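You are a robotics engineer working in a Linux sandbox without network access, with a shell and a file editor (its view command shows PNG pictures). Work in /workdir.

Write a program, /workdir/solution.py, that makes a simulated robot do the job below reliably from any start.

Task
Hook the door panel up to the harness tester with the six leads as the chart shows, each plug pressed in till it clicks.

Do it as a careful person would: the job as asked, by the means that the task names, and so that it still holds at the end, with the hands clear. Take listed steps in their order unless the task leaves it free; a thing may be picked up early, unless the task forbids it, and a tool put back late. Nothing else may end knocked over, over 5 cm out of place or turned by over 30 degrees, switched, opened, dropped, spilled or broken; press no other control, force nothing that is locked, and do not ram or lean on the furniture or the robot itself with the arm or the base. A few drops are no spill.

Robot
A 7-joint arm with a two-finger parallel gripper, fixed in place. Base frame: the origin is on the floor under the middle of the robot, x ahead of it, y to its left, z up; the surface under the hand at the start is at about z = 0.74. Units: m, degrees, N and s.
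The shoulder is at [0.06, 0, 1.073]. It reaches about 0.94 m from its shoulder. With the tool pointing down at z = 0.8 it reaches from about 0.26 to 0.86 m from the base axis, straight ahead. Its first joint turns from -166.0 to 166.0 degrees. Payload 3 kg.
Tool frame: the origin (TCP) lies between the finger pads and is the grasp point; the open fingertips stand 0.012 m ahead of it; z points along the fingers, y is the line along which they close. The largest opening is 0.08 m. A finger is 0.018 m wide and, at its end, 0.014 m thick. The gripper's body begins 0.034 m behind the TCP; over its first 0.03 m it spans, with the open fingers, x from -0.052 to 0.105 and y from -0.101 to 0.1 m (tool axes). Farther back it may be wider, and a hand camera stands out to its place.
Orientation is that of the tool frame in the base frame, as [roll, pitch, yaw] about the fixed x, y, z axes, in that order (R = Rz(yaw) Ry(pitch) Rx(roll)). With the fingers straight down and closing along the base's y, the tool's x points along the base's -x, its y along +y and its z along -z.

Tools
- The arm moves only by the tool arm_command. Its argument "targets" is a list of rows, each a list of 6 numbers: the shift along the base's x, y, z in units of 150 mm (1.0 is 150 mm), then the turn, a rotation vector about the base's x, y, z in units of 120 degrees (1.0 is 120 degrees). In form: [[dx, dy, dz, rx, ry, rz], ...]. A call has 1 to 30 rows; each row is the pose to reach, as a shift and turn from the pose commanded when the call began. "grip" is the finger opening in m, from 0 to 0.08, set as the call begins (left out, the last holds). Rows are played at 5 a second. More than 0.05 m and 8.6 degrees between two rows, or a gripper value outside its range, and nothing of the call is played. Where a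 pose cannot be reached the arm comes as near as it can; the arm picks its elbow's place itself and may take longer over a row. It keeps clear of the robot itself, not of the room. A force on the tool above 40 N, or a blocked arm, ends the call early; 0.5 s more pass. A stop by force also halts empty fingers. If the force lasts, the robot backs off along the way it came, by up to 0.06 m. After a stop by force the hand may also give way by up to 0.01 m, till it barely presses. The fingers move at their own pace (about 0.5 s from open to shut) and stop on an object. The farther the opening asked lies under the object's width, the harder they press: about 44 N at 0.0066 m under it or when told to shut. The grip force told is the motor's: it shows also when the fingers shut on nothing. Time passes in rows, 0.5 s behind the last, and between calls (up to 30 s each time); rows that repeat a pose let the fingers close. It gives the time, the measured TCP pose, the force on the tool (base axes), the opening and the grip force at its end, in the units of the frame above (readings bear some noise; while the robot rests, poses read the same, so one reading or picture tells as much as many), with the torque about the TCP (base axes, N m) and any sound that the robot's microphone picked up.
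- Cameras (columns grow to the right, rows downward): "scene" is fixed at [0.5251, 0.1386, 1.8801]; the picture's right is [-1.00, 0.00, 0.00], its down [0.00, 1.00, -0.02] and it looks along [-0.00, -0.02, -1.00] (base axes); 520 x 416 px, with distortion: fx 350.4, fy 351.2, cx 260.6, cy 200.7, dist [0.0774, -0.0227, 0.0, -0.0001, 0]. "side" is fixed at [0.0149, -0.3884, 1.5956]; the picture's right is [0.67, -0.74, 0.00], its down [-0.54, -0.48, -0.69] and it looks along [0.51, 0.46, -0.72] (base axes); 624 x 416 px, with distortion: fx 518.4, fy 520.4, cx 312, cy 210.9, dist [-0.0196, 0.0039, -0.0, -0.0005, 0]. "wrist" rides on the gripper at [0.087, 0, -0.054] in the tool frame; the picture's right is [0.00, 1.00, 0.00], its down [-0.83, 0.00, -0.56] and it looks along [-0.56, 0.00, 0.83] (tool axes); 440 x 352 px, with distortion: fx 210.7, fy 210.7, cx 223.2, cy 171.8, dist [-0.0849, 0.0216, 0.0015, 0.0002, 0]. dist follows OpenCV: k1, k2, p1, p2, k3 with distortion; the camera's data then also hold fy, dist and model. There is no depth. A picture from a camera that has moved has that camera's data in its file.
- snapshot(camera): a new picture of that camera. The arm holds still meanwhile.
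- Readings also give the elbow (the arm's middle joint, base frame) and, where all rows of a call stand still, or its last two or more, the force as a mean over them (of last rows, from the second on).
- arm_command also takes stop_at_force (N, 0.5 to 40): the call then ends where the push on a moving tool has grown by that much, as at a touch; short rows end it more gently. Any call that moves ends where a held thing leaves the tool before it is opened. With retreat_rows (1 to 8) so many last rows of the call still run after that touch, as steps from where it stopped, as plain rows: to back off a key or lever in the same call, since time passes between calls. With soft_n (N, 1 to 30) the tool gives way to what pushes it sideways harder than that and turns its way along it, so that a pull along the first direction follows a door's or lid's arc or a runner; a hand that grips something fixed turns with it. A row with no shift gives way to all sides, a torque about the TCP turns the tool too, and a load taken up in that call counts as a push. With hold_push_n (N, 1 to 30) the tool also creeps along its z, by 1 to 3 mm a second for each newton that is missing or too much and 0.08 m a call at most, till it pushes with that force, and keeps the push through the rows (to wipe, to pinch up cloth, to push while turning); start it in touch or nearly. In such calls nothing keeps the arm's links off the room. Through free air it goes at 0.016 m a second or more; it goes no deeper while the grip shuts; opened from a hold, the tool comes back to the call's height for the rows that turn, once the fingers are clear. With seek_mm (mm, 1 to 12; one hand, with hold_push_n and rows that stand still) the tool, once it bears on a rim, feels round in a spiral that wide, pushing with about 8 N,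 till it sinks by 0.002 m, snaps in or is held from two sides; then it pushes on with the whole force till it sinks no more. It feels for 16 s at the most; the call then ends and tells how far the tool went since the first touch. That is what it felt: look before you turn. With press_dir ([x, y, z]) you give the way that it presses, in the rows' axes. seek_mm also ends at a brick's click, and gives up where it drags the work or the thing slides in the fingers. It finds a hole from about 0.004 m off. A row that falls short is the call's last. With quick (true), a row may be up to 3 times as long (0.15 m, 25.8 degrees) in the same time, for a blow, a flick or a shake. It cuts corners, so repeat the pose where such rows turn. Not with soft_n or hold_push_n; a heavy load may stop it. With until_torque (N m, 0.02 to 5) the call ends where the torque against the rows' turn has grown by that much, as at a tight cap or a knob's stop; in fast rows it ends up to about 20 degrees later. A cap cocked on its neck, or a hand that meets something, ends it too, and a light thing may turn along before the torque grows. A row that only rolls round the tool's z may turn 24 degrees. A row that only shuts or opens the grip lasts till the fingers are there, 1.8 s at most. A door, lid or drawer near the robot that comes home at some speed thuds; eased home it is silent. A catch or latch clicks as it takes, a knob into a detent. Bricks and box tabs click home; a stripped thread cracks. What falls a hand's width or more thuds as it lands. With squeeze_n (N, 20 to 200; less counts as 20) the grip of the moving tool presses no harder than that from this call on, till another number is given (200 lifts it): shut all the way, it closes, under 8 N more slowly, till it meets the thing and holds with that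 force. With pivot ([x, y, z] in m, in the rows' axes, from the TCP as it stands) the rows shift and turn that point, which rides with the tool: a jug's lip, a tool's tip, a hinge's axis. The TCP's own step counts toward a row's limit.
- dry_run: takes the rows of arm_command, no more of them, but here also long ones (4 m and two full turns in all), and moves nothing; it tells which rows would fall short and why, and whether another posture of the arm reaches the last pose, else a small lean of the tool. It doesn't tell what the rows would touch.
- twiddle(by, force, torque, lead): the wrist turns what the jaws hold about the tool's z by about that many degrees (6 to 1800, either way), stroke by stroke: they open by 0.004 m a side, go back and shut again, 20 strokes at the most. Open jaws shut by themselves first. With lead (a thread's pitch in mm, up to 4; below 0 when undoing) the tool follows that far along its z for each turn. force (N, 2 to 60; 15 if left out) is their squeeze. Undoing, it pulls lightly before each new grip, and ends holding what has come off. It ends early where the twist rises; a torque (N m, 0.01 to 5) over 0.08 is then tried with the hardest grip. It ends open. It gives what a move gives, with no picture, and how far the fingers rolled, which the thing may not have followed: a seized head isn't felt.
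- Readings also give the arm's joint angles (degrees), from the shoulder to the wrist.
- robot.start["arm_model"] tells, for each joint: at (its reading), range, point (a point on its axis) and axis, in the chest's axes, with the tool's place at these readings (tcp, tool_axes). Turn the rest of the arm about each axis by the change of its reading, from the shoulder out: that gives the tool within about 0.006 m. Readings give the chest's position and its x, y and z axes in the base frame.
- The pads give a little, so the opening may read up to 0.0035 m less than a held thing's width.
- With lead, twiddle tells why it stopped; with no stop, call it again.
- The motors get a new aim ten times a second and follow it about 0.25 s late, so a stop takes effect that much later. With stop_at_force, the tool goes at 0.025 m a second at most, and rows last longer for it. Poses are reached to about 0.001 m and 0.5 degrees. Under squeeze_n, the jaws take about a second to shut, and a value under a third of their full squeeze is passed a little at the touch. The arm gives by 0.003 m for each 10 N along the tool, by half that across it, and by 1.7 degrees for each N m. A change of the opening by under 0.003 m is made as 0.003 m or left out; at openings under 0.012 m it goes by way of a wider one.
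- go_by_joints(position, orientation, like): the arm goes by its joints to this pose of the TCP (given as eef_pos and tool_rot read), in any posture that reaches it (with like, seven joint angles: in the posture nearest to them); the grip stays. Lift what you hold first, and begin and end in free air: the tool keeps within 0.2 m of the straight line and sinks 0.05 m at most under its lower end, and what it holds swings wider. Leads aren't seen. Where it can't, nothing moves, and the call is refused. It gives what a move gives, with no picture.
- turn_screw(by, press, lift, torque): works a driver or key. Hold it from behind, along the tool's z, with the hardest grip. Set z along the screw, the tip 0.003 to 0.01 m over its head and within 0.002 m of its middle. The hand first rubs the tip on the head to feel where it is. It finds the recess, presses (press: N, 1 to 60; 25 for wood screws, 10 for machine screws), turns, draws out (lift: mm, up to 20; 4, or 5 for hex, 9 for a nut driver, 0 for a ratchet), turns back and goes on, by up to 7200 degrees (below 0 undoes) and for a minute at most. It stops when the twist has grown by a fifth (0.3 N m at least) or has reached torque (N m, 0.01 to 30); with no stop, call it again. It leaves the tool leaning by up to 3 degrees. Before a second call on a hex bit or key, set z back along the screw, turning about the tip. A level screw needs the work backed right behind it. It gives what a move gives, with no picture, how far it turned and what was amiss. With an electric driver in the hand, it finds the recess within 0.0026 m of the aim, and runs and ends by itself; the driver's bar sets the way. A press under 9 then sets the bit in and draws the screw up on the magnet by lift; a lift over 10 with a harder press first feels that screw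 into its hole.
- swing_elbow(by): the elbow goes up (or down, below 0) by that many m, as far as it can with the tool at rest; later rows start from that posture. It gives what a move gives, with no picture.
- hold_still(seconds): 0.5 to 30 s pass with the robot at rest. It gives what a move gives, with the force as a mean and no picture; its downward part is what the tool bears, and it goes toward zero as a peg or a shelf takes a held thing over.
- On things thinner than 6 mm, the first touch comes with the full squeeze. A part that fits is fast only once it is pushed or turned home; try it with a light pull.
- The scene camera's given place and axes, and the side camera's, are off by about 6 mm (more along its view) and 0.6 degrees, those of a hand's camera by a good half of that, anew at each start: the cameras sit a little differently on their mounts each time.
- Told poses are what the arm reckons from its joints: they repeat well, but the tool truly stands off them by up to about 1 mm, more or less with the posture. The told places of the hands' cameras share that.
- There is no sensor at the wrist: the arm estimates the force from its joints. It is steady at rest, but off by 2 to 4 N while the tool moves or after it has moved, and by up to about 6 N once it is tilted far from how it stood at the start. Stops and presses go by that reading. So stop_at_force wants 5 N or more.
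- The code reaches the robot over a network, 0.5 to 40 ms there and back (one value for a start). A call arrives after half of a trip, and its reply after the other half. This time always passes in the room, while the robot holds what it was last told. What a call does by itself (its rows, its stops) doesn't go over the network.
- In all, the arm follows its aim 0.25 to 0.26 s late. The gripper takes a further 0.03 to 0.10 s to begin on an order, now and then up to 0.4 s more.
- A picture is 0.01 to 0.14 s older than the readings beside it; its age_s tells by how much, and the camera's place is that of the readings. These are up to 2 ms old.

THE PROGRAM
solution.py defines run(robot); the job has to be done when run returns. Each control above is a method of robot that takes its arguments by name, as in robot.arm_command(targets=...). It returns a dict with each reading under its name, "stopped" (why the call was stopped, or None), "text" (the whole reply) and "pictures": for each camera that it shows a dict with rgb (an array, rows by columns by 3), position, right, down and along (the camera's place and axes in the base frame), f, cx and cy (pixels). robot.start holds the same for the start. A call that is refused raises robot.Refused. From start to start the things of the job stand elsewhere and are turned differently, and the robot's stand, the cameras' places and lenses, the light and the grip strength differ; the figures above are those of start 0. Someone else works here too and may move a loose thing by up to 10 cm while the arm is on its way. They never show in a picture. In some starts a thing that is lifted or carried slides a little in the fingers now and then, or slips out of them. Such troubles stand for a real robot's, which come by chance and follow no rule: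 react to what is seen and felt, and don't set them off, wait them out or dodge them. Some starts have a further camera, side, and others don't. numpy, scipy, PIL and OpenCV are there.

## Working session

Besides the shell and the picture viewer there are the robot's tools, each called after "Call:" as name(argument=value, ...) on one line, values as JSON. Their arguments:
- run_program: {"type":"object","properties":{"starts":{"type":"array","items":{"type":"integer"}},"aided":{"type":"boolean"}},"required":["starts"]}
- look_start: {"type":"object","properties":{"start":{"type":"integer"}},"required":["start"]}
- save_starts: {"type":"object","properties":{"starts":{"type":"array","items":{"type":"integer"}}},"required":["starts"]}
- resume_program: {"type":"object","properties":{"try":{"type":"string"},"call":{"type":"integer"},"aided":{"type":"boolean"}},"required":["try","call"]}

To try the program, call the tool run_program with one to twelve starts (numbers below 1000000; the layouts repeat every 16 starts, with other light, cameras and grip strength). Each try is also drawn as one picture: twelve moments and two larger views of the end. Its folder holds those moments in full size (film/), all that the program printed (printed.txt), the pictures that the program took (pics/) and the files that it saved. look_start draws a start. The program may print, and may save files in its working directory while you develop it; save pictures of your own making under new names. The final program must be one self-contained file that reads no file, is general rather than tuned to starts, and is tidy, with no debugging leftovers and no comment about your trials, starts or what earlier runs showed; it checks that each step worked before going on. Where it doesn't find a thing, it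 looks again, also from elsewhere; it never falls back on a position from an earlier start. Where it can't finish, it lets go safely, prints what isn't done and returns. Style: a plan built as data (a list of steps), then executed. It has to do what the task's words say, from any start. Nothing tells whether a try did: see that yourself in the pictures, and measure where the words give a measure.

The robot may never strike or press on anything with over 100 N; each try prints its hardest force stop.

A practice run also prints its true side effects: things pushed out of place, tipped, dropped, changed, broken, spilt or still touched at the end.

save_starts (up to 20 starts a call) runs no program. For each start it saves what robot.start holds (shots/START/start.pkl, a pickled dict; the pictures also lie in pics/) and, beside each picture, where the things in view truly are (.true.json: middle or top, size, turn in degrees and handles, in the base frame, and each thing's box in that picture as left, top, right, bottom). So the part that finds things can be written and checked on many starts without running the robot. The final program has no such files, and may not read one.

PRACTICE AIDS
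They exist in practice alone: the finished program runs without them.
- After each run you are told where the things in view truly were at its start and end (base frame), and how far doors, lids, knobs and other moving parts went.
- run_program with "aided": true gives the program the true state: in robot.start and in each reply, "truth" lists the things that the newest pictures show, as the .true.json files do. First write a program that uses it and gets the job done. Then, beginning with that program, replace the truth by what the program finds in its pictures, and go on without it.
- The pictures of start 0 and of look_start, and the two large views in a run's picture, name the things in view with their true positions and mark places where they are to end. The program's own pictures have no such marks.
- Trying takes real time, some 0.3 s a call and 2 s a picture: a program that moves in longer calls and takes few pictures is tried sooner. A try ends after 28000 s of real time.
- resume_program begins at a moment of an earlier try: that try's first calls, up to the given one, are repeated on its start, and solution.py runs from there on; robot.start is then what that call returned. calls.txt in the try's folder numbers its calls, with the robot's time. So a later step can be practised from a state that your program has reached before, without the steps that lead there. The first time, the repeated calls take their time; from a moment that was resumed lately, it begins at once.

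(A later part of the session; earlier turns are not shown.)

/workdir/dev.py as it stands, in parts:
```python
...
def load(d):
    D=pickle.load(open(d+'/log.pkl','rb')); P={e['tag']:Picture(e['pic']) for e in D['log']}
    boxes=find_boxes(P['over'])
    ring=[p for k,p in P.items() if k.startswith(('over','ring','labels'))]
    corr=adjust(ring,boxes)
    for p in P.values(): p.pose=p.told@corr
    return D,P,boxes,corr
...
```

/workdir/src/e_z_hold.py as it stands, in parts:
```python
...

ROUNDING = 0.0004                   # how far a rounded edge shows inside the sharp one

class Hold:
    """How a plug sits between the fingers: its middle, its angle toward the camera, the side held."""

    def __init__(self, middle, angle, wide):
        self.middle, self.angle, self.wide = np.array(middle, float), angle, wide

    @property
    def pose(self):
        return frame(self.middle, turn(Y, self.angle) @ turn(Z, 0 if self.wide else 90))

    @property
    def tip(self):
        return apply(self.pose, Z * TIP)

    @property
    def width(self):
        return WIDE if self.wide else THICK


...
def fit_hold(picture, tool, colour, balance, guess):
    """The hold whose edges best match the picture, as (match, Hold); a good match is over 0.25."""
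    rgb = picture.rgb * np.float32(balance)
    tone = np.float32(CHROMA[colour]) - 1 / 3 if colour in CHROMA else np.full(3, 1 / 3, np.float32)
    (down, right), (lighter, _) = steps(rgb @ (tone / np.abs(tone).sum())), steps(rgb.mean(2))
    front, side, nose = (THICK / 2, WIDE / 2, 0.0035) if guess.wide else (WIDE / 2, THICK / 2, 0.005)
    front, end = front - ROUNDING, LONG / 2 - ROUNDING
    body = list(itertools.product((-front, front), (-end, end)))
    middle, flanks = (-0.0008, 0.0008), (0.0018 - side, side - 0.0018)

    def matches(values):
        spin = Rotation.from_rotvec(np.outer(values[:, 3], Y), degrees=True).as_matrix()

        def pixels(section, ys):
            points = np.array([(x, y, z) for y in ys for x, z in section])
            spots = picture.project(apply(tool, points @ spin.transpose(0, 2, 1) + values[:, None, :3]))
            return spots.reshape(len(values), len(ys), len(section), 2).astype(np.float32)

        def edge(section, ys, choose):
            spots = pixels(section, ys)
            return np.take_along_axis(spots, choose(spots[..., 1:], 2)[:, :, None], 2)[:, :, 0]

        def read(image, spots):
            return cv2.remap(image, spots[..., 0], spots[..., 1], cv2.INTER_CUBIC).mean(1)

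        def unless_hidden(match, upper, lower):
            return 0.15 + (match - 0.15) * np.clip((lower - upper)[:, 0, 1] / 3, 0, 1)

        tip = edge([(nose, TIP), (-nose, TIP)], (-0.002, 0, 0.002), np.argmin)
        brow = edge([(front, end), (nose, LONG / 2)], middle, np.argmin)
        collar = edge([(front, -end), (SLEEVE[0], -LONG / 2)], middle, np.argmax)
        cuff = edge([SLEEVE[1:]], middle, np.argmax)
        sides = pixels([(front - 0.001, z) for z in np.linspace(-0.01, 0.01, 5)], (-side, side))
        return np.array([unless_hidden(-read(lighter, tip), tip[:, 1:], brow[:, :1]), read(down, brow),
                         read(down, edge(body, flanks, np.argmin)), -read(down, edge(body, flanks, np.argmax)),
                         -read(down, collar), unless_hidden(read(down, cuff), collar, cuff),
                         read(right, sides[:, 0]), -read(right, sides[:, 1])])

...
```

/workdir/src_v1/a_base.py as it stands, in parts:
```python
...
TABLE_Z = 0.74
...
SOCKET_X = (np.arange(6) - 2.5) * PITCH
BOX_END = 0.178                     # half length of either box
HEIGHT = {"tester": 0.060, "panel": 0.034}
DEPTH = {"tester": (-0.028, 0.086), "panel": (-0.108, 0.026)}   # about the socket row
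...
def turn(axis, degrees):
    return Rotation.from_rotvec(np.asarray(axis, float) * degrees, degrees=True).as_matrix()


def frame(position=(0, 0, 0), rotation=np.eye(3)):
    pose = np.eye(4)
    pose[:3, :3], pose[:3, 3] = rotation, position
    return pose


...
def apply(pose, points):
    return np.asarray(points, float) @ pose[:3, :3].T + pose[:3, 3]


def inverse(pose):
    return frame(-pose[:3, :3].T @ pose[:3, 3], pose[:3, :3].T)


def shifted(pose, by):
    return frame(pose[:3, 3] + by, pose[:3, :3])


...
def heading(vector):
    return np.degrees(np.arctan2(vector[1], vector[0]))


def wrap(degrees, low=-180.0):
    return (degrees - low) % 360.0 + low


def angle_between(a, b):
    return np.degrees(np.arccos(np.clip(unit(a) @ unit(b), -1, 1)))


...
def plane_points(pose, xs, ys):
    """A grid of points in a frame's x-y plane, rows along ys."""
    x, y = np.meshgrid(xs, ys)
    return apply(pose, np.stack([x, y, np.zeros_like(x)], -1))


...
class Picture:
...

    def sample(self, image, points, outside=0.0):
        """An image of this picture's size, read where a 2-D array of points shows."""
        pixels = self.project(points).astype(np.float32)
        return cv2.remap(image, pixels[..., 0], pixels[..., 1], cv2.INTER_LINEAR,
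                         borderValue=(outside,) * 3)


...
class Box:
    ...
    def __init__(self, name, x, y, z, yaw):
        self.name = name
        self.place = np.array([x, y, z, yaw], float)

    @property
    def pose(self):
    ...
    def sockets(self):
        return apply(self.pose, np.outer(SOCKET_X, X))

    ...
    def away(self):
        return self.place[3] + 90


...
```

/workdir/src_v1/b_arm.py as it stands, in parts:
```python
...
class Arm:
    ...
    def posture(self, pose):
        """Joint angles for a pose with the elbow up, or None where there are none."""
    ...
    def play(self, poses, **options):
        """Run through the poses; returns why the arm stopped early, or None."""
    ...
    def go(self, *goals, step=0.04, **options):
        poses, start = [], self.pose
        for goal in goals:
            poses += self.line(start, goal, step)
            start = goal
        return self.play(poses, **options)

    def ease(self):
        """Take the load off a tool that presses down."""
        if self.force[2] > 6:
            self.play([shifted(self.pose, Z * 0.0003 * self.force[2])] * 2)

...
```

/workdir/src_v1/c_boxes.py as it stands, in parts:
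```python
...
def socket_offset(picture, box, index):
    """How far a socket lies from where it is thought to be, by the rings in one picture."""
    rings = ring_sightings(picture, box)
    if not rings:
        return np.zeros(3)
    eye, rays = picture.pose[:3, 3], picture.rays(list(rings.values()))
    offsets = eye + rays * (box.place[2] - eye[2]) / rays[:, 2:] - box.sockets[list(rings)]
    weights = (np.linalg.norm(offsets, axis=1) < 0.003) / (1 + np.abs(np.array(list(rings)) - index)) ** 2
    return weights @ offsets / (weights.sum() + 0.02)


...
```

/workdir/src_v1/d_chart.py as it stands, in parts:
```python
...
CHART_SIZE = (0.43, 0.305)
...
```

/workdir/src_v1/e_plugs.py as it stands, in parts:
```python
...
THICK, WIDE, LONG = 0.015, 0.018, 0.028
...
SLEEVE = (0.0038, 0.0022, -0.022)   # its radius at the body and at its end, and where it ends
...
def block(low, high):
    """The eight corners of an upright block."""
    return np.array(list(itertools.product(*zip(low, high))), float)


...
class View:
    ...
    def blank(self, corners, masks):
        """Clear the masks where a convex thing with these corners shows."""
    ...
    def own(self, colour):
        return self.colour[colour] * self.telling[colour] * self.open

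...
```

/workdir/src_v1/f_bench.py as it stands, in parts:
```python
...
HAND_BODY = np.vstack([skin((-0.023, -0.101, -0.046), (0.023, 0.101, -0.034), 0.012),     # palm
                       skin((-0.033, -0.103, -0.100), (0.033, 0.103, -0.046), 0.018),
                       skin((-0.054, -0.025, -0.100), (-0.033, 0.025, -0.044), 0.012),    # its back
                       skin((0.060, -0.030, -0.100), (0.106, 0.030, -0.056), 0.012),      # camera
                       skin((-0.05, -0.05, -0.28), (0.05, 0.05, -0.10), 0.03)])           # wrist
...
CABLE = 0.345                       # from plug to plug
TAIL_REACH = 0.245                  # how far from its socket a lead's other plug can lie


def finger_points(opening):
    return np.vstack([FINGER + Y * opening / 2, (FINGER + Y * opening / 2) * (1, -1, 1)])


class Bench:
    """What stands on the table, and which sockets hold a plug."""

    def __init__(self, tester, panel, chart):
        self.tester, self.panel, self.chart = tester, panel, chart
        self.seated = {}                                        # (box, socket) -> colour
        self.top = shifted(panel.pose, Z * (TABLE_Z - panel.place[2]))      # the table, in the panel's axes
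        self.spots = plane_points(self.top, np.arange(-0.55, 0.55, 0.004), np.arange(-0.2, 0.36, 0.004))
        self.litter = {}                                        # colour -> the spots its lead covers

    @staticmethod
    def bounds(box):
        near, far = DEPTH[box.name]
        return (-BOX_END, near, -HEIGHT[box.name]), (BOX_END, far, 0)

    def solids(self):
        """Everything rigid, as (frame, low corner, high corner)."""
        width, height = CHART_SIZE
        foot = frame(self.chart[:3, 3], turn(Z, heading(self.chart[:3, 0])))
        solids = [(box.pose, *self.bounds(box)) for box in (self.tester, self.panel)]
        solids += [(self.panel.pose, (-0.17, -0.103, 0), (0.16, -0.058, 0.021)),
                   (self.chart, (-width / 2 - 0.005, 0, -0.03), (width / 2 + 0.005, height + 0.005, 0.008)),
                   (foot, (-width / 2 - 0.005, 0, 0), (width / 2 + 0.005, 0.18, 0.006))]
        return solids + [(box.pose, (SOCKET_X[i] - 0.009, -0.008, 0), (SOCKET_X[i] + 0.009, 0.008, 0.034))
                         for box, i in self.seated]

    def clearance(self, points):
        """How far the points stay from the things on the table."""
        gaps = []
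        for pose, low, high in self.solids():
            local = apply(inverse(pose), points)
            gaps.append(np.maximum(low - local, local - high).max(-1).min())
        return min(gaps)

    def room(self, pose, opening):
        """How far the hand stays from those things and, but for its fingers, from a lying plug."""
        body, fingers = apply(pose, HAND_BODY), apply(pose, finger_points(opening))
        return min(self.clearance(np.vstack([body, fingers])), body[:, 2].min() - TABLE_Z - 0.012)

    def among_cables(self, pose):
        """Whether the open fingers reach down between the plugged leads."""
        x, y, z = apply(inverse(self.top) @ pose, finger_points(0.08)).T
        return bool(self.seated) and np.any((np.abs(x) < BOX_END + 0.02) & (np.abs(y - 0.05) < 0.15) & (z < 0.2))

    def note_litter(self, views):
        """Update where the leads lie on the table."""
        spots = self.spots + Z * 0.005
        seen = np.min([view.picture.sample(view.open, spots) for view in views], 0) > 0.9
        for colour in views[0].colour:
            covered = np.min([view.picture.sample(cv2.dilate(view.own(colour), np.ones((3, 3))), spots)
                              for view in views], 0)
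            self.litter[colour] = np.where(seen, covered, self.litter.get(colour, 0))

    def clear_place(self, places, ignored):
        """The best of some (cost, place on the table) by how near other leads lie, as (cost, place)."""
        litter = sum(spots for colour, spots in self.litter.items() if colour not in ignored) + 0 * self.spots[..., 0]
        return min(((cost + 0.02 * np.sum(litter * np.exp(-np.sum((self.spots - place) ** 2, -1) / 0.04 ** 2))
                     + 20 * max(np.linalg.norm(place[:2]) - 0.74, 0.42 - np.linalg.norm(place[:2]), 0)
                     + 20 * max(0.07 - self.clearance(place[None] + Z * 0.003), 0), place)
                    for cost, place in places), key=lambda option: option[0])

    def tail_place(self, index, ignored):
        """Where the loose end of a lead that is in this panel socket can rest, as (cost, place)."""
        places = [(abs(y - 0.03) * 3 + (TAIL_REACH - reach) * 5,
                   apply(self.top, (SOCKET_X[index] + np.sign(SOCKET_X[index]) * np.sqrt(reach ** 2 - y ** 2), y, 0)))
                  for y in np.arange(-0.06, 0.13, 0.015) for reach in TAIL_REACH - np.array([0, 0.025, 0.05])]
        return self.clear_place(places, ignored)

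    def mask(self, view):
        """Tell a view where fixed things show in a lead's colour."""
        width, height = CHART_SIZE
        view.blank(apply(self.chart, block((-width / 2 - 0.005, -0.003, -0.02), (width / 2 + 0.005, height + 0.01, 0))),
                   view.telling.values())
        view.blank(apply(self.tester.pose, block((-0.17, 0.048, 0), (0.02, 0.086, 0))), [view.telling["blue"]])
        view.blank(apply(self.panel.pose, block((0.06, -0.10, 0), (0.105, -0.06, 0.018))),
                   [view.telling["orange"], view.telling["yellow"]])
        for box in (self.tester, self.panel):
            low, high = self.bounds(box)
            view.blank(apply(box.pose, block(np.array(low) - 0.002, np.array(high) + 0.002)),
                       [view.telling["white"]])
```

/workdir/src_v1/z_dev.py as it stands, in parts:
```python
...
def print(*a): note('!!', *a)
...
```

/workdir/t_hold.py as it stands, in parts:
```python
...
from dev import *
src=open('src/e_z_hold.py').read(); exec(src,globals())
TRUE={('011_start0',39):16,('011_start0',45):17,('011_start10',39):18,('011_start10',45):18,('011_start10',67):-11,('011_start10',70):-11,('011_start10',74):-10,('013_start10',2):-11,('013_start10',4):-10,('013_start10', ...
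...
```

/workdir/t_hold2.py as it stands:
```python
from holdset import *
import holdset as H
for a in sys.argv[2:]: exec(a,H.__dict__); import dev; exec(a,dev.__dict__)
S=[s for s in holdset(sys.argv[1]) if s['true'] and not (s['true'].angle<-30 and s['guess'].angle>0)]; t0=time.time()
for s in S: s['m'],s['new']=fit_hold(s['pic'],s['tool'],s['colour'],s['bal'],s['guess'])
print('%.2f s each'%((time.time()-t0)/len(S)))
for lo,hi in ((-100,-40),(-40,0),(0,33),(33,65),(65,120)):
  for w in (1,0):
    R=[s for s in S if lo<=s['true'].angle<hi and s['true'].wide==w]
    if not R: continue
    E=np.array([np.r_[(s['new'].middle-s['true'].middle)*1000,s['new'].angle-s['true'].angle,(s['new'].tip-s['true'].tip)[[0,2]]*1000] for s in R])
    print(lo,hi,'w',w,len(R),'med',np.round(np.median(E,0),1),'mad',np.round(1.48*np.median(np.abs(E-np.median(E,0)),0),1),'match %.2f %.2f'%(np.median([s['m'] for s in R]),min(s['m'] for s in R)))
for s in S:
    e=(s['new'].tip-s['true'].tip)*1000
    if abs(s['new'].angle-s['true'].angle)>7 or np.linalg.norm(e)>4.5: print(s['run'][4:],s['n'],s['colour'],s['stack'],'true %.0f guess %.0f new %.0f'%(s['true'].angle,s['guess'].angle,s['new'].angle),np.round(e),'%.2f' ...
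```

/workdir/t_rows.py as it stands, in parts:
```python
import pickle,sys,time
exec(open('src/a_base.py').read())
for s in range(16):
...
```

```bash
cd /workdir && python - <<'EOF'
s=open('src/e_z_hold.py').read()
s=s.replace("ROUNDING = 0.0004                   # how far a rounded edge shows inside the sharp one","CHAMFER = 0.0012                    # of the body's edges")
s=s.replace('''    front, end = front - ROUNDING, LONG / 2 - ROUNDING
    body = list(itertools.product((-front, front), (-end, end)))
''','''    body = np.array([(x * (front - CHAMFER * cut), z * (LONG / 2 - CHAMFER * (1 - cut)))
                     for x in (1, -1) for z in (1, -1) for cut in (0, 1)])
''')
s=s.replace("edge([(front, end), (nose, LONG / 2)], middle","edge([*body[:2], (nose, LONG / 2)], middle").replace("edge([(front, -end), (SLEEVE[0], -LONG / 2)]","edge([*body[2:4], (SLEEVE[0], -LONG / 2)]")
open('src/e_z_hold.py','w').write(s)
EOF
sed -i 's/^for s in S:$/for s in S if len(sys.argv)<3 else []:/' t_hold2.py
(python t_hold2.py 015 CHAMFER=0.0012 > v/o1 &  python t_hold2.py 015 CHAMFER=0.002 > v/o2; wait); grep -v -e "^-100" -e each v/o1 v/o2
```

```text
v/o1:-40 0 w 1 18 med [-2.   0.2  2.1  1.  -1.6  1.7] mad [1.7 0.5 1.4 2.7 1.  1.3] match 0.35 0.22
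v/o1:-40 0 w 0 2 med [-3.9  0.   3.2  3.3 -2.6  3.6] mad [0.1 0.2 0.2 2.5 0.9 0.5] match 0.31 0.31
v/o1:0 33 w 1 89 med [-0.3  0.1 -0.3  0.7  0.  -0.4] mad [0.9 0.5 0.9 1.3 0.8 0.9] match 0.34 0.22
v/o1:0 33 w 0 12 med [-0.7 -0.1  0.3  0.7 -0.4  0.1] mad [0.4 0.3 0.7 1.4 1.  0.8] match 0.31 0.29
v/o1:33 65 w 1 34 med [-0.4 -0.  -0.3 -4.7 -1.6  1.3] mad [0.6 0.5 0.6 0.8 0.5 0.8] match 0.34 0.29
v/o1:33 65 w 0 3 med [-0.9  0.2  0.3 -3.4 -1.6  1.5] mad [0.2 0.1 0.5 1.9 0.4 1.2] match 0.33 0.31
v/o1:65 120 w 1 21 med [-2.  -0.2  1.2 -4.2 -2.   2.3] mad [0.7 0.4 0.6 0.7 1.  1.1] match 0.36 0.32
v/o1:65 120 w 0 12 med [-2.2 -0.1  1.2 -1.2 -2.4  2. ] mad [0.5 0.5 0.6 0.8 0.4 1.3] match 0.33 0.29
v/o2:-40 0 w 1 18 med [-0.8  0.1  0.5  0.9 -0.5  0.7] mad [1.3 0.7 1.1 3.  1.3 1.1] match 0.35 0.23
v/o2:-40 0 w 0 2 med [-2.2  0.   1.5  2.5 -1.2  1.9] mad [0.2 0.3 0.1 2.3 1.1 0.2] match 0.32 0.32
v/o2:0 33 w 1 89 med [ 0.7  0.  -0.8 -0.7  0.5 -0.9] mad [1.  0.6 0.9 1.1 0.8 0.9] match 0.34 0.22
v/o2:0 33 w 0 12 med [ 0.  -0.1 -0.3 -0.9 -0.1 -0.3] mad [0.5 0.4 0.5 1.5 0.7 0.6] match 0.32 0.29
v/o2:33 65 w 1 34 med [ 0.1  0.  -0.9 -3.6 -0.9  0.3] mad [0.6 0.5 0.5 0.7 0.6 0.5] match 0.35 0.29
v/o2:33 65 w 0 3 med [-0.4  0.1 -0.1 -3.7 -1.2  0.9] mad [0.  0.1 0.3 1.4 0.1 0.8] match 0.33 0.31
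v/o2:65 120 w 1 21 med [-1.5 -0.2  1.2 -3.9 -2.   2.9] mad [2.2 0.4 2.1 0.7 1.9 2.4] match 0.37 0.31
v/o2:65 120 w 0 12 med [-1.5 -0.2  0.3 -1.1 -1.5  0.9] mad [0.4 0.5 0.9 1.  0.4 1.1] match 0.32 0.28
```

```bash
cd /workdir && sed -i 's/^CHAMFER = 0.0012 /CHAMFER = 0.0016 /' src/e_z_hold.py && python - <<'EOF'
import re
def sub(path, old, new, count=1):
    s=open(path).read(); assert old in s, (path, old); open(path,'w').write(s.replace(old,new,count))

# ---- base
sub('src/a_base.py','''        self.place = np.array([x, y, z, yaw], float)
''','''        self.place = np.array([x, y, z, yaw], float)
        self.face = None                                        # the print on its top
''')
sub('src/a_base.py','''    def sample(self, image, points, outside=0.0):''','''    def on_level(self, pixels, z):
        """Where the pixels' rays meet a level plane; rays that miss it end far away."""
        eye, rays = self.pose[:3, 3], self.rays(pixels)
        return eye + rays * (z - eye[2]) / np.minimum(rays[:, 2:], -1e-3)

    def sample(self, image, points, outside=0.0):''')

# ---- boxes
sub('src/c_boxes.py','''    eye, rays = picture.pose[:3, 3], picture.rays(list(rings.values()))
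    offsets = eye + rays * (box.place[2] - eye[2]) / rays[:, 2:] - box.sockets[list(rings)]
''','''    offsets = picture.on_level(list(rings.values()), box.place[2]) - box.sockets[list(rings)]
''')
open('src/c_boxes.py','a').write('''

def top_print(picture, box, yaw=0.0, margin=0):
    """The print on a box's top, at 2 mm a pixel and evened out for light; NaN where it is not in view."""
    near, far = DEPTH[box.name]
    xs, ys = (low + 0.002 * np.arange(-margin, round((high - low) / 0.002) + margin)
              for low, high in ((0.006 - BOX_END, BOX_END - 0.004), (max(near, -0.05) + 0.006, far - 0.004)))
    grey = picture.sample(picture.grey, plane_points(box.pose @ frame(rotation=turn(Z, yaw)), xs, ys), np.nan)
    seen = np.isfinite(grey).astype(np.float32)
    light = np.log(np.nan_to_num(grey) + 10) * seen
    fine, coarse = (cv2.GaussianBlur(light, (0, 0), blur) / (cv2.GaussianBlur(seen, (0, 0), blur) + 1e-6)
                    for blur in (0.8, 4))
    return np.where(seen, np.clip(fine - coarse, -0.3, 0.3), np.float32(np.nan))


def follow(picture, box):
    """Find a box again by its print if the picture shows that it has been shifted."""
    def best_match(yaw, margin):
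        match = cv2.matchTemplate(np.nan_to_num(top_print(picture, box, yaw, margin)), box.face, cv2.TM_CCORR_NORMED)
        _, score, _, place = cv2.minMaxLoc(match)
        return score, yaw, (np.array(place) - margin) * 0.002

    if np.isnan(top_print(picture, box)).mean() > 0.5 or angle_between(box.place[:3] - picture.pose[:3, 3], -Z) > 55:
        return
    stayed = best_match(0, 0)[0]
    if stayed < 0.55:
        score, yaw, shift = max((best_match(yaw, 60) for yaw in range(-30, 31)), key=lambda match: match[0])
        if score > max(0.45, stayed + 0.12):
            box.place[3] += yaw
            box.place[:2] += box.pose[:2, :2] @ shift
            print(f"the {box.name} has been shifted by {np.linalg.norm(shift):.3f} m")
''')

# ---- arm
sub('src/b_arm.py','''    @property
    def force(self):
        return np.array(self.state.get("mean force", self.state["contact_force"]), float)
''','''    @property
    def opening(self):
        return self.state["opening"]
''')
s=open('src/b_arm.py').read(); s=s[:s.index('    def ease(self):')]+'''    def touch(self, *goals):
        """A slow move that ends at a touch; returns whether it arrived."""
        self.go(*goals, stop_at_force=10)
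        return np.linalg.norm(self.position - goals[-1][:3, 3]) < 0.004

    def ease(self):
        """Take the load off a tool that presses down."""
        push = self.state["contact_force"][2]
        if push > 6:
            self.play([shifted(self.pose, Z * 0.0003 * push)] * 2)

    @property
    def twisted(self):
        """Whether the shoulder has wandered off its plain posture."""
        return abs(self.state["joint angles"][2]) > 25

    def untwist(self, pose):
        """Take up the plain posture at a pose high in free air."""
        self.state = self.robot.go_by_joints(
            position=pose[:3, 3].tolist(), like=self.posture(pose).tolist(),
            orientation=Rotation.from_matrix(pose[:3, :3]).as_euler("xyz", degrees=True).tolist())
'''
open('src/b_arm.py','w').write(s)

# ---- plugs
open('src/e_plugs.py','a').write('''

def cable_runs(views, colour, around, reach):
    """Places where all the views show a single cable of this colour, as (point, heading)."""
    offsets = np.arange(-reach, reach, 0.002)
    masks = [cv2.dilate(view.own(colour), np.ones((3, 3))) for view in views]
    layers = (plane_points(frame((*around[:2], TABLE_Z + z)), offsets, offsets) for z in np.arange(0.002, 0.16, 0.004))
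    points = np.vstack([layer[np.min([view.picture.sample(mask, layer) for view, mask in zip(views, masks)], 0) > 0.5]
                        for layer in layers])
    runs = []
    for index in np.unique(np.floor(points / 0.012), axis=0, return_index=True)[1]:
        near = points[np.linalg.norm((points - points[index]) * (1, 1, 0.5), axis=1) < 0.012]
        if len(near) > 15:
            (across, along), axes = np.linalg.eigh(np.cov(near[:, :2].T))
            if across < 0.003 ** 2 and along > 3 * across:
                runs.append((near.mean(0), heading(axes[:, 1])))
    return runs
''')

# ---- bench
s=open('src/f_bench.py').read()
s=s[:s.index('class Bench:')].replace('''TAIL_REACH = 0.245                  # how far from its socket a lead's other plug can lie
''','''TAIL_REACH = 0.245                  # how far from its socket a lead's other plug can lie
TABLE = (-0.55, -0.2), (0.55, 0.4)  # the part of the table that is worked on, about the panel's sockets
''')+'''class Bench:
    """What stands on the table, and which sockets hold a plug."""

    def __init__(self, tester, panel, chart):
        self.tester, self.panel, self.chart = tester, panel, chart
        self.seated = {}                                        # (box, socket) -> colour
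        yaw = panel.place[3] + wrap(tester.place[3] - panel.place[3]) / 2
        self.top = frame((*panel.place[:2], TABLE_Z), turn(Z, yaw))
        self.spots = plane_points(self.top, *(np.arange(low, high, 0.004) for low, high in zip(*TABLE)))
        self.litter = {}                                        # colour -> the spots its lead covers

    @property
    def boxes(self):
        return self.tester, self.panel

    @staticmethod
    def bounds(box):
        near, far = DEPTH[box.name]
        return np.array((-BOX_END, near, -HEIGHT[box.name])), np.array((BOX_END, far, 0))

    def sockets_of(self, colour):
        return [(box, index) for (box, index), other in self.seated.items() if other == colour]

    def anchor(self, colour):
        """Where the lead leaves its plugged end, if it has one."""
        return next((box.sockets[index] + Z * 0.035 for box, index in self.sockets_of(colour)), None)

    def outward(self, point):
        """The direction from the boxes to the end of the table that this point is nearer to."""
        return self.top[:3, 0] * np.copysign(1, apply(inverse(self.top), point)[0])

    def floor(self, point):
        """The height of what lies under a point."""
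        for box in self.boxes:
            (low, high), local = self.bounds(box), apply(inverse(box.pose), point)
            if np.all((low < local)[:2] & (local < high)[:2]):
                return box.place[2]
        return TABLE_Z

    def solids(self):
        """Everything rigid, and whatever may stand beyond the table's ends, as (frame, low corner, high corner)."""
        width, height = CHART_SIZE
        foot = frame(self.chart[:3, 3], turn(Z, heading(self.chart[:3, 0])))
        solids = [(box.pose, *self.bounds(box)) for box in self.boxes]
        solids += [(self.panel.pose, (-0.17, -0.103, 0), (0.16, -0.058, 0.021)),
                   (self.chart, (-width / 2 - 0.005, 0, -0.03), (width / 2 + 0.005, height + 0.005, 0.008)),
                   (foot, (-width / 2 - 0.005, 0, 0), (width / 2 + 0.005, 0.18, 0.006)),
                   (self.top, (TABLE[1][0], -1, -1), (1, 1, 1)), (self.top, (-1, -1, -1), (TABLE[0][0], 1, 1))]
        return solids + [(box.pose, (SOCKET_X[i] - 0.009, -0.008, 0), (SOCKET_X[i] + 0.009, 0.008, 0.034))
                         for box, i in self.seated]

    def clearance(self, points):
        """How far the points stay from the things on the table."""
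        gaps = []
        for pose, low, high in self.solids():
            local = apply(inverse(pose), points)
            gaps.append(np.maximum(low - local, local - high).max(-1).min())
        return min(gaps)

    def room(self, pose, opening):
        """How far the hand stays from those things and, but for its fingers, from a lying plug."""
        body, fingers = apply(pose, HAND_BODY), apply(pose, finger_points(opening))
        return min(self.clearance(np.vstack([body, fingers])), body[:, 2].min() - TABLE_Z - 0.012)

    def is_free(self, pose, margin):
        """Whether the open hand is clear of all things and does not reach down between the plugged leads."""
        x, y, z = apply(inverse(self.top) @ pose, finger_points(0.08)).T
        among_cables = self.seated and np.any((np.abs(x) < BOX_END + 0.02) & (np.abs(y - 0.05) < 0.15) & (z < 0.2))
        return not among_cables and self.room(pose, 0.08) > margin

    def note_litter(self, views):
        """Update where the leads lie on the table."""
        spots = self.spots + Z * 0.005
        seen = np.min([view.picture.sample(view.open, spots) for view in views], 0) > 0.9
        for colour in views[0].colour:
            covered = np.min([view.picture.sample(cv2.dilate(view.own(colour), np.ones((3, 3))), spots)
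                              for view in views], 0)
            self.litter[colour] = np.where(seen, covered, self.litter.get(colour, 0))

    def clear_place(self, places, ignored):
        """The best of some (cost, place on the table) by how near other leads lie, as (cost, place)."""
        litter = sum(spots for colour, spots in self.litter.items() if colour not in ignored) + 0 * self.spots[..., 0]
        return min(((cost + 0.02 * np.sum(litter * np.exp(-np.sum((self.spots - place) ** 2, -1) / 0.035 ** 2))
                     + 20 * max(np.linalg.norm(place[:2]) - 0.74, 0.42 - np.linalg.norm(place[:2]), 0)
                     + 20 * max(0.08 - self.clearance(place[None] + Z * 0.003), 0), place)
                    for cost, place in places), key=lambda option: option[0])

    def tail_place(self, box, index, ignored, shunned=None):
        """Where the loose end of a lead that is in this socket can rest, as (cost, place)."""
        socket, places = np.r_[box.sockets[index][:2], TABLE_Z], []
        for angle, short in itertools.product(range(-36, 37, 4), (0, 0.025, 0.05)):
            place = socket + turn(Z, angle) @ self.outward(socket) * (TAIL_REACH - short)
            y = apply(inverse(self.top), place)[1]
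            if y > -0.09 and (shunned is None or np.linalg.norm(place - shunned) > 0.04):
                places.append((abs(angle) / 90 + max(y - 0.08, 0) * 10 + short * 5, place))
        return self.clear_place(places, ignored)

    def mask(self, view):
        """Tell a view where fixed things, or things off the table, may show in a lead's colour."""
        rows, columns = view.open.shape
        pixels = np.stack(np.meshgrid(np.arange(1.5, columns, 4), np.arange(1.5, rows, 4)), -1)
        local = apply(inverse(self.top), view.picture.on_level(pixels, TABLE_Z))[:, :2]
        on_table = np.all((local > TABLE[0]) & (local < TABLE[1]), 1).reshape(pixels.shape[:2])
        for telling in view.telling.values():
            telling *= cv2.resize(on_table.astype(np.float32), (columns, rows))
        width, height = CHART_SIZE
        view.blank(apply(self.chart, block((-width / 2 - 0.005, -0.003, -0.02), (width / 2 + 0.005, height + 0.01, 0))),
                   view.telling.values())
        view.blank(apply(self.tester.pose, block((-0.17, 0.048, 0), (0.02, 0.086, 0))), [view.telling["blue"]])
        view.blank(apply(self.panel.pose, block((0.06, -0.10, 0), (0.105, -0.06, 0.018))),
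                   [view.telling["orange"], view.telling["yellow"]])
        for box in self.boxes:
            low, high = self.bounds(box)
            view.blank(apply(box.pose, block(low - 0.002, high + 0.002)), [view.telling["white"]])
'''
open('src/f_bench.py','w').write(s)
EOF
cat src/d_chart.py | head -30; python - <<'EOF'
import pickle
print([k for k in pickle.load(open('/workdir/shots/0/start.pkl','rb'))])
EOF
```

```text
# ---------------------------------------------------------------- the chart

CHART_SIZE = (0.43, 0.305)
CHART_ROWS = 0.222 - 0.033 * np.arange(6)       # up the sheet from its foot
CHART_BAR = (-0.120, 0.073)                     # across the sheet from its middle
CHART_WORDS = (0.079, 0.208)
HUES = {"red": 0, "orange": 22, "yellow": 48, "green": 128, "blue": 220}


def find_chart(picture, tester):
    """The chart's frame: amid its foot, x to the right, y up the sheet."""
    step = 0.003
    xs, ys = np.arange(-0.21, 0.21, step), np.arange(0.015, 0.3, step)
    bars = (np.abs(ys[:, None] - CHART_ROWS).min(1) < 0.011)[:, None]
    pattern = 0.8 * (bars & (xs > CHART_BAR[0]) & (xs < CHART_BAR[1])) + 0.7 * (ys > 0.266)[:, None]
    pattern = cv2.GaussianBlur(pattern.astype(np.float32), (0, 0), 0.8)
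    vivid = np.ptp(picture.rgb, axis=2) / (picture.rgb.max(2) + 30)

    def pose(x, y, yaw, lean):
        return tester.pose @ frame((x, y, -HEIGHT["tester"]), turn(Z, yaw) @ turn(X, 90 - lean))

    def match(place, across):
        sheet = picture.sample(vivid, plane_points(pose(*place), across, ys))
        return cv2.matchTemplate(sheet, pattern, cv2.TM_CCOEFF_NORMED)[0]

    wide, guesses = np.arange(-0.45, 0.45, step), []
    for y, yaw in itertools.product(np.arange(0.1, 0.32, 0.008), range(-24, 25, 4)):
        scores = match((0, y, yaw, 30), wide)
['stopped', 'text', 'clock', 'eef_pos', 'tool_rot', 'contact_force', 'torque', 'opening', 'finger_force', 'joint angles', 'elbow', 'chest position', 'chest axes', 'pictures', 'arm_model']
```

```bash
cd /workdir && ls && wc -l src/* && cat build.sh && cat src/a_base.py src/b_arm.py
```

```text
build.sh
dev.py
endpics.py
geo.py
holdset.py
last.py
lib0.py
mont.py
old_collect.py
ovl.py
pics
runs
shorts.py
shots
show.py
solution.py
src
src_v1
start0
t_adj.py
t_boxmove.py
t_chart.py
t_chart0.py
t_col.py
t_dim.py
t_dim2.py
t_hand.py
t_hold.py
t_hold2.py
t_pitch.py
t_plug.py
t_rows.py
t_track.py
v
  198 src/a_base.py
  146 src/b_arm.py
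   99 src/c_boxes.py
   83 src/d_chart.py
  211 src/e_plugs.py
   82 src/e_z_hold.py
  141 src/f_bench.py
  459 src/g_job.py
   77 src/z_dev.py
   19 src/zz_run.py
 1515 total
#!/bin/bash
cd /workdir; cat src/[a-y]_*.py src/z_dev.py src/zz_run.py > solution.py; python -c "import ast;ast.parse(open('solution.py').read())" && python -m pyflakes solution.py 2>/dev/null | head
"""Hook the door panel up to the harness tester with six leads, as the chart shows."""
import itertools

import cv2
import numpy as np
from scipy.optimize import least_squares, linear_sum_assignment, minimize
from scipy.spatial.transform import Rotation

# Sizes of the parts, in m.
TABLE_Z = 0.74
PITCH = 0.056                       # from socket to socket
RING = 0.0145                       # radius of the dark ring round a socket
SOCKET_X = (np.arange(6) - 2.5) * PITCH
BOX_END = 0.178                     # half length of either box
HEIGHT = {"tester": 0.060, "panel": 0.034}
DEPTH = {"tester": (-0.028, 0.086), "panel": (-0.108, 0.026)}   # about the socket row

X, Y, Z = np.eye(3)
DOWN = np.diag([-1.0, 1.0, -1.0])


class Trouble(Exception):
    """A step did not work; the message says what was seen or felt."""


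# ---------------------------------------------------------------- geometry

def turn(axis, degrees):
    return Rotation.from_rotvec(np.asarray(axis, float) * degrees, degrees=True).as_matrix()


def frame(position=(0, 0, 0), rotation=np.eye(3)):
    pose = np.eye(4)
    pose[:3, :3], pose[:3, 3] = rotation, position
    return pose


def nudge(six):
    """The frame of a shift (m) and a rotation vector (rad)."""
    return frame(six[:3], cv2.Rodrigues(np.array(six[3:6], float))[0])


def apply(pose, points):
    return np.asarray(points, float) @ pose[:3, :3].T + pose[:3, 3]


def inverse(pose):
    return frame(-pose[:3, :3].T @ pose[:3, 3], pose[:3, :3].T)


def shifted(pose, by):
    return frame(pose[:3, 3] + by, pose[:3, :3])


def unit(vector):
    return vector / np.linalg.norm(vector)


def heading(vector):
    return np.degrees(np.arctan2(vector[1], vector[0]))


def wrap(degrees, low=-180.0):
    return (degrees - low) % 360.0 + low


def angle_between(a, b):
    return np.degrees(np.arccos(np.clip(unit(a) @ unit(b), -1, 1)))


def hand(position, facing, tilt=0.0):
    """A tool pose whose camera looks toward the heading `facing`; tilt > 0 raises the camera."""
    return frame(position, turn(Z, facing) @ turn(Y, tilt) @ DOWN)


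def plane_points(pose, xs, ys):
    """A grid of points in a frame's x-y plane, rows along ys."""
    x, y = np.meshgrid(xs, ys)
    return apply(pose, np.stack([x, y, np.zeros_like(x)], -1))


def climb(merit, start, spread, rounds, count, keep):
    """The values near start that have the most merit, by sampling ever closer round the best."""
    random = np.random.default_rng(0)
    mean, shape = np.array(start, float), np.diag(np.square(spread))
    best = mean
    for _ in range(rounds):
        values = random.multivariate_normal(mean, shape, count)
        values[:2] = mean, best
        elite = values[np.argsort(-merit(values))[:keep]]
        best, shape = elite[0], 0.3 * shape + 0.7 * (elite - mean).T @ (elite - mean) / keep
        mean = elite.mean(0)
    return best


# ---------------------------------------------------------------- pictures

class Picture:
    """A picture with its camera model; `mount` corrects the camera's told place."""

    def __init__(self, data, mount=np.eye(4)):
        self.rgb = np.asarray(data["rgb"], np.float32)
        self.grey = self.rgb.mean(2)
        axes = Rotation.from_matrix(np.array([data["right"], data["down"], data["along"]]).T)
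        self.told = frame(data["position"], axes.as_matrix())
        self.pose = self.told @ mount
        self.focal = np.array([data["f"], data.get("fy", data["f"])])
        self.centre = np.array([data["cx"], data["cy"]])
        self.dist = np.array(data.get("dist", np.zeros(5)), float)

    def project(self, points, pose=None):
        local = apply(inverse(self.pose if pose is None else pose), points)
        depth = np.maximum(local[..., 2], 1e-3)
        x, y = np.clip(local[..., 0] / depth, -9, 9), np.clip(local[..., 1] / depth, -9, 9)
        k1, k2, p1, p2, k3 = self.dist
        r2 = np.minimum(x * x + y * y, 3.0)
        radial = 1 + r2 * (k1 + r2 * (k2 + r2 * k3))
        u = x * radial + 2 * p1 * x * y + p2 * (r2 + 2 * x * x)
        v = y * radial + 2 * p2 * x * y + p1 * (r2 + 2 * y * y)
        return np.stack([u, v], -1) * self.focal + self.centre

    def rays(self, pixels):
        matrix = np.array([[self.focal[0], 0, self.centre[0]],
                           [0, self.focal[1], self.centre[1]], [0, 0, 1]])
        flat = cv2.undistortPointsIter(np.array(pixels, float).reshape(-1, 1, 2), matrix,
                                       self.dist, None, None, (3, 20, 1e-9)).reshape(-1, 2)
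        rays = np.c_[flat, np.ones(len(flat))] @ self.pose[:3, :3].T
        return rays / np.linalg.norm(rays, axis=1, keepdims=True)

    def on_level(self, pixels, z):
        """Where the pixels' rays meet a level plane; rays that miss it end far away."""
        eye, rays = self.pose[:3, 3], self.rays(pixels)
        return eye + rays * (z - eye[2]) / np.minimum(rays[:, 2:], -1e-3)

    def sample(self, image, points, outside=0.0):
        """An image of this picture's size, read where a 2-D array of points shows."""
        pixels = self.project(points).astype(np.float32)
        return cv2.remap(image, pixels[..., 0], pixels[..., 1], cv2.INTER_LINEAR,
                         borderValue=(outside,) * 3)


# ---------------------------------------------------------------- the two boxes

class Box:
    """A box with six sockets. Its frame: on the top amid the row, x to the right, y away."""

    def __init__(self, name, x, y, z, yaw):
        self.name = name
        self.place = np.array([x, y, z, yaw], float)
        self.face = None                                        # the print on its top

    @property
    def pose(self):
        return frame(self.place[:3], turn(Z, self.place[3]))

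    @property
    def sockets(self):
        return apply(self.pose, np.outer(SOCKET_X, X))

    @property
    def away(self):
        return self.place[3] + 90


def ring_pattern(step, blur, reach):
    """How a socket looks from above: a dark ring round a dark hole."""
    count = int(round(reach / step))
    fine = (np.arange((2 * count + 1) * 5) - (5 * count + 2)) * step / 5
    radius = np.hypot(*np.meshgrid(fine, fine))
    light = 1.0 - (np.abs(radius - RING + 0.0008) < 0.0009) - (radius < 0.0048)
    light = cv2.GaussianBlur(light.astype(np.float32), (0, 0), blur / step * 5)
    return np.ascontiguousarray(light[2::5, 2::5])


def socket_rows(picture, name):
    """Rows of six sockets at the height of the named box, best first, as (score, Box, light)."""
    step, z = 0.002, TABLE_Z + HEIGHT[name]
    xs, ys = np.arange(0.1, 0.9, step), np.arange(-0.7, 0.7, step)
    top = picture.sample(picture.grey, plane_points(frame(Z * z), xs, ys))
    pixel = (picture.pose[2, 3] - z) / picture.focal[0]
    pattern = ring_pattern(step, 0.7 * pixel, 0.018)
    half = len(pattern) // 2
    padded = cv2.copyMakeBorder(top, half, half, half, half, cv2.BORDER_REPLICATE)
    match = cv2.matchTemplate(padded, pattern, cv2.TM_CCOEFF_NORMED)
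    mean = cv2.blur(top, (15, 15))
    match[cv2.blur(top * top, (15, 15)) - mean ** 2 < (0.06 * mean) ** 2 + 4] = 0
    peaks = np.argwhere((match == cv2.dilate(match, np.ones((9, 9)))) & (match > 0.4))
    peaks = peaks[np.argsort(-match[tuple(peaks.T)])[:80]]
    near = cv2.dilate(match, np.ones((3, 3)))
    rows = []
    for a, b in itertools.combinations(peaks, 2):
        if abs(np.linalg.norm(a - b) * step / (5 * PITCH) - 1) < 0.03:
            cells = tuple(np.rint(np.linspace(a, b, 6)).astype(int).T)
            middle = np.array([xs[0], ys[0]]) + (a + b)[::-1] / 2 * step
            yaw = wrap(heading((b - a)[::-1]) - heading(middle), -180) % 180 - 180 + heading(middle)
            score = (near[cells].mean() + near[cells].min()) / 2
            rows.append((score, Box(name, *middle, z, yaw), np.median(mean[cells])))
    return sorted(rows, key=lambda row: -row[0])


# ---------------------------------------------------------------- the arm

class Arm:
    """Moves the tool and keeps the newest readings."""

    def __init__(self, robot):
        self.robot, self.state = robot, robot.start
        self.model = robot.start["arm_model"]
        self.chest = frame(robot.start["chest position"], np.array(robot.start["chest axes"]).T)
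        self.correction, self.clicked = np.eye(4), False
        self.told_mount = inverse(self.pose) @ Picture(robot.start["pictures"]["wrist"]).told

    @property
    def pose(self):
        rotation = Rotation.from_euler("xyz", self.state["tool_rot"], degrees=True)
        return frame(self.state["eef_pos"], rotation.as_matrix())

    @property
    def position(self):
        return self.pose[:3, 3]

    @property
    def opening(self):
        return self.state["opening"]

    def snap(self, camera="wrist"):
        data = self.robot.snapshot(camera=camera)["pictures"][camera]
        return Picture(data, self.correction if camera == "wrist" else np.eye(4))

    def viewpoint(self, target, distance, facing, tilt):
        """The tool pose that has the target in the clear part of the hand's picture."""
        camera = hand((0, 0, 0), facing, tilt) @ self.told_mount
        return hand(target - apply(camera, unit(Z - 0.2 * Y) * distance), facing, tilt)

    def forward(self, joints):
        """The tool pose at these joint angles, and its Jacobian."""
        pose, axes, points = self.chest, [], []
        for axis, point, change in zip(self.model["axis"], self.model["point"],
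                                       joints - np.array(self.model["at"])):
            axes.append(pose[:3, :3] @ axis)
            points.append(apply(pose, point))
            spin = cv2.Rodrigues(np.radians(change) * np.array(axis))[0]
            pose = pose @ frame(point - spin @ point, spin)
        pose = pose @ frame(self.model["tcp"], np.array(self.model["tool_axes"]).T)
        return pose, np.vstack([np.cross(axes, pose[:3, 3] - np.array(points)).T, np.transpose(axes)])

    def posture(self, pose):
        """Joint angles for a pose with the elbow up, or None where there are none."""
        azimuth, facing, _ = self.parts(pose)
        joints = np.array([azimuth, 20, 0, 115, 0, 45, azimuth - facing])
        for _ in range(30):
            now, jacobian = self.forward(joints)
            error = np.r_[pose[:3, 3] - now[:3, 3],
                          cv2.Rodrigues(pose[:3, :3] @ now[:3, :3].T)[0].ravel()]
            if np.abs(error).max() < 1e-3:
                low, high = np.array(self.model["range"]).T
                return joints if np.all((joints > low + 4) & (joints < high - 4)) else None
            scaled = jacobian * [1, 1, 0.5, 1, 0.5, 1, 1]
            step = scaled.T @ np.linalg.solve(scaled @ scaled.T + 1e-4 * np.eye(6), error)
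            step = np.degrees(step) * [1, 1, 0.5, 1, 0.5, 1, 1]
            joints = joints + step * min(1.0, 20 / np.abs(step).max())
        return None

    def strain(self, pose):
        """How awkward a pose is for the arm: 0 is easy, infinite is out of reach."""
        joints = self.posture(pose)
        if joints is None:
            return np.inf
        excess = [abs(joints[4]) - 50, 5 - joints[5], abs(joints[6] + 45) - 130, 40 - joints[3], joints[3] - 160]
        return np.sum(np.maximum(excess, 0)) / 30

    def at_height(self, pose, z):
        """The pose at another height, drawn in where the arm is too short for it."""
        pose = shifted(pose, Z * (z - pose[2, 3]))
        arm = apply(pose, Z * -0.21) - apply(self.chest, self.model["point"][1])
        level = arm * (1, 1, 0)
        return shifted(pose, -unit(level) * max(np.linalg.norm(level) - np.sqrt(0.775 ** 2 - arm[2] ** 2), 0))

    @staticmethod
    def parts(pose):
        """A pose's azimuth, its facing within the wrist's range, and its lean."""
        azimuth = heading(pose[:3, 3])
        upright = Rotation.from_matrix(pose[:3, :3] @ DOWN)
        _, _, z, w = upright.as_quat()
        facing = wrap(2 * np.degrees(np.arctan2(z, w)), azimuth - 135)
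        lean = (Rotation.from_matrix(turn(Z, -facing)) * upright).as_rotvec(degrees=True)
        return azimuth, facing, lean

    def line(self, start, goal, step=0.04):
        """Poses from start to goal that turn the way the wrist can."""
        (_, facing0, lean0), (_, facing1, lean1) = self.parts(start), self.parts(goal)
        swing = np.hypot(facing1 - facing0, np.linalg.norm(lean1 - lean0))
        count = int(max(np.linalg.norm(goal[:3, 3] - start[:3, 3]) / step, swing / 7.5)) + 1
        return [frame(start[:3, 3] + share * (goal[:3, 3] - start[:3, 3]),
                      turn(Z, facing0 + share * (facing1 - facing0))
                      @ turn(lean0 + share * (lean1 - lean0), 1.0) @ DOWN)
                for share in np.arange(1, count + 1) / count]

    def play(self, poses, **options):
        """Run through the poses; returns why the arm stopped early, or None."""
        while poses:
            start, rows = self.pose, []
            for pose in poses[:30]:
                spin = Rotation.from_matrix(pose[:3, :3] @ start[:3, :3].T).as_rotvec(degrees=True)
                if np.linalg.norm(spin) > 165 and rows:
                    break
                rows.append([*((pose[:3, 3] - start[:3, 3]) / 0.15).tolist(), *(spin / 120).tolist()])
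            self.state = self.robot.arm_command(targets=rows, **options)
            self.clicked |= any(word in str(self.state.get("heard")) for word in ("snap", "click"))
            poses = poses[len(rows):]
            if self.state["stopped"]:
                return self.state["stopped"]
            if poses and np.linalg.norm(self.position - start[:3, 3] - np.array(rows[-1][:3]) * 0.15) > 0.006:
                return "fell short"
        return None

    def go(self, *goals, step=0.04, **options):
        poses, start = [], self.pose
        for goal in goals:
            poses += self.line(start, goal, step)
            start = goal
        return self.play(poses, **options)

    def touch(self, *goals):
        """A slow move that ends at a touch; returns whether it arrived."""
        self.go(*goals, stop_at_force=10)
        return np.linalg.norm(self.position - goals[-1][:3, 3]) < 0.004

    def ease(self):
        """Take the load off a tool that presses down."""
        push = self.state["contact_force"][2]
        if push > 6:
            self.play([shifted(self.pose, Z * 0.0003 * push)] * 2)

    @property
    def twisted(self):
        """Whether the shoulder has wandered off its plain posture."""
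        return abs(self.state["joint angles"][2]) > 25

    def untwist(self, pose):
        """Take up the plain posture at a pose high in free air."""
        self.state = self.robot.go_by_joints(
            position=pose[:3, 3].tolist(), like=self.posture(pose).tolist(),
            orientation=Rotation.from_matrix(pose[:3, :3]).as_euler("xyz", degrees=True).tolist())
```

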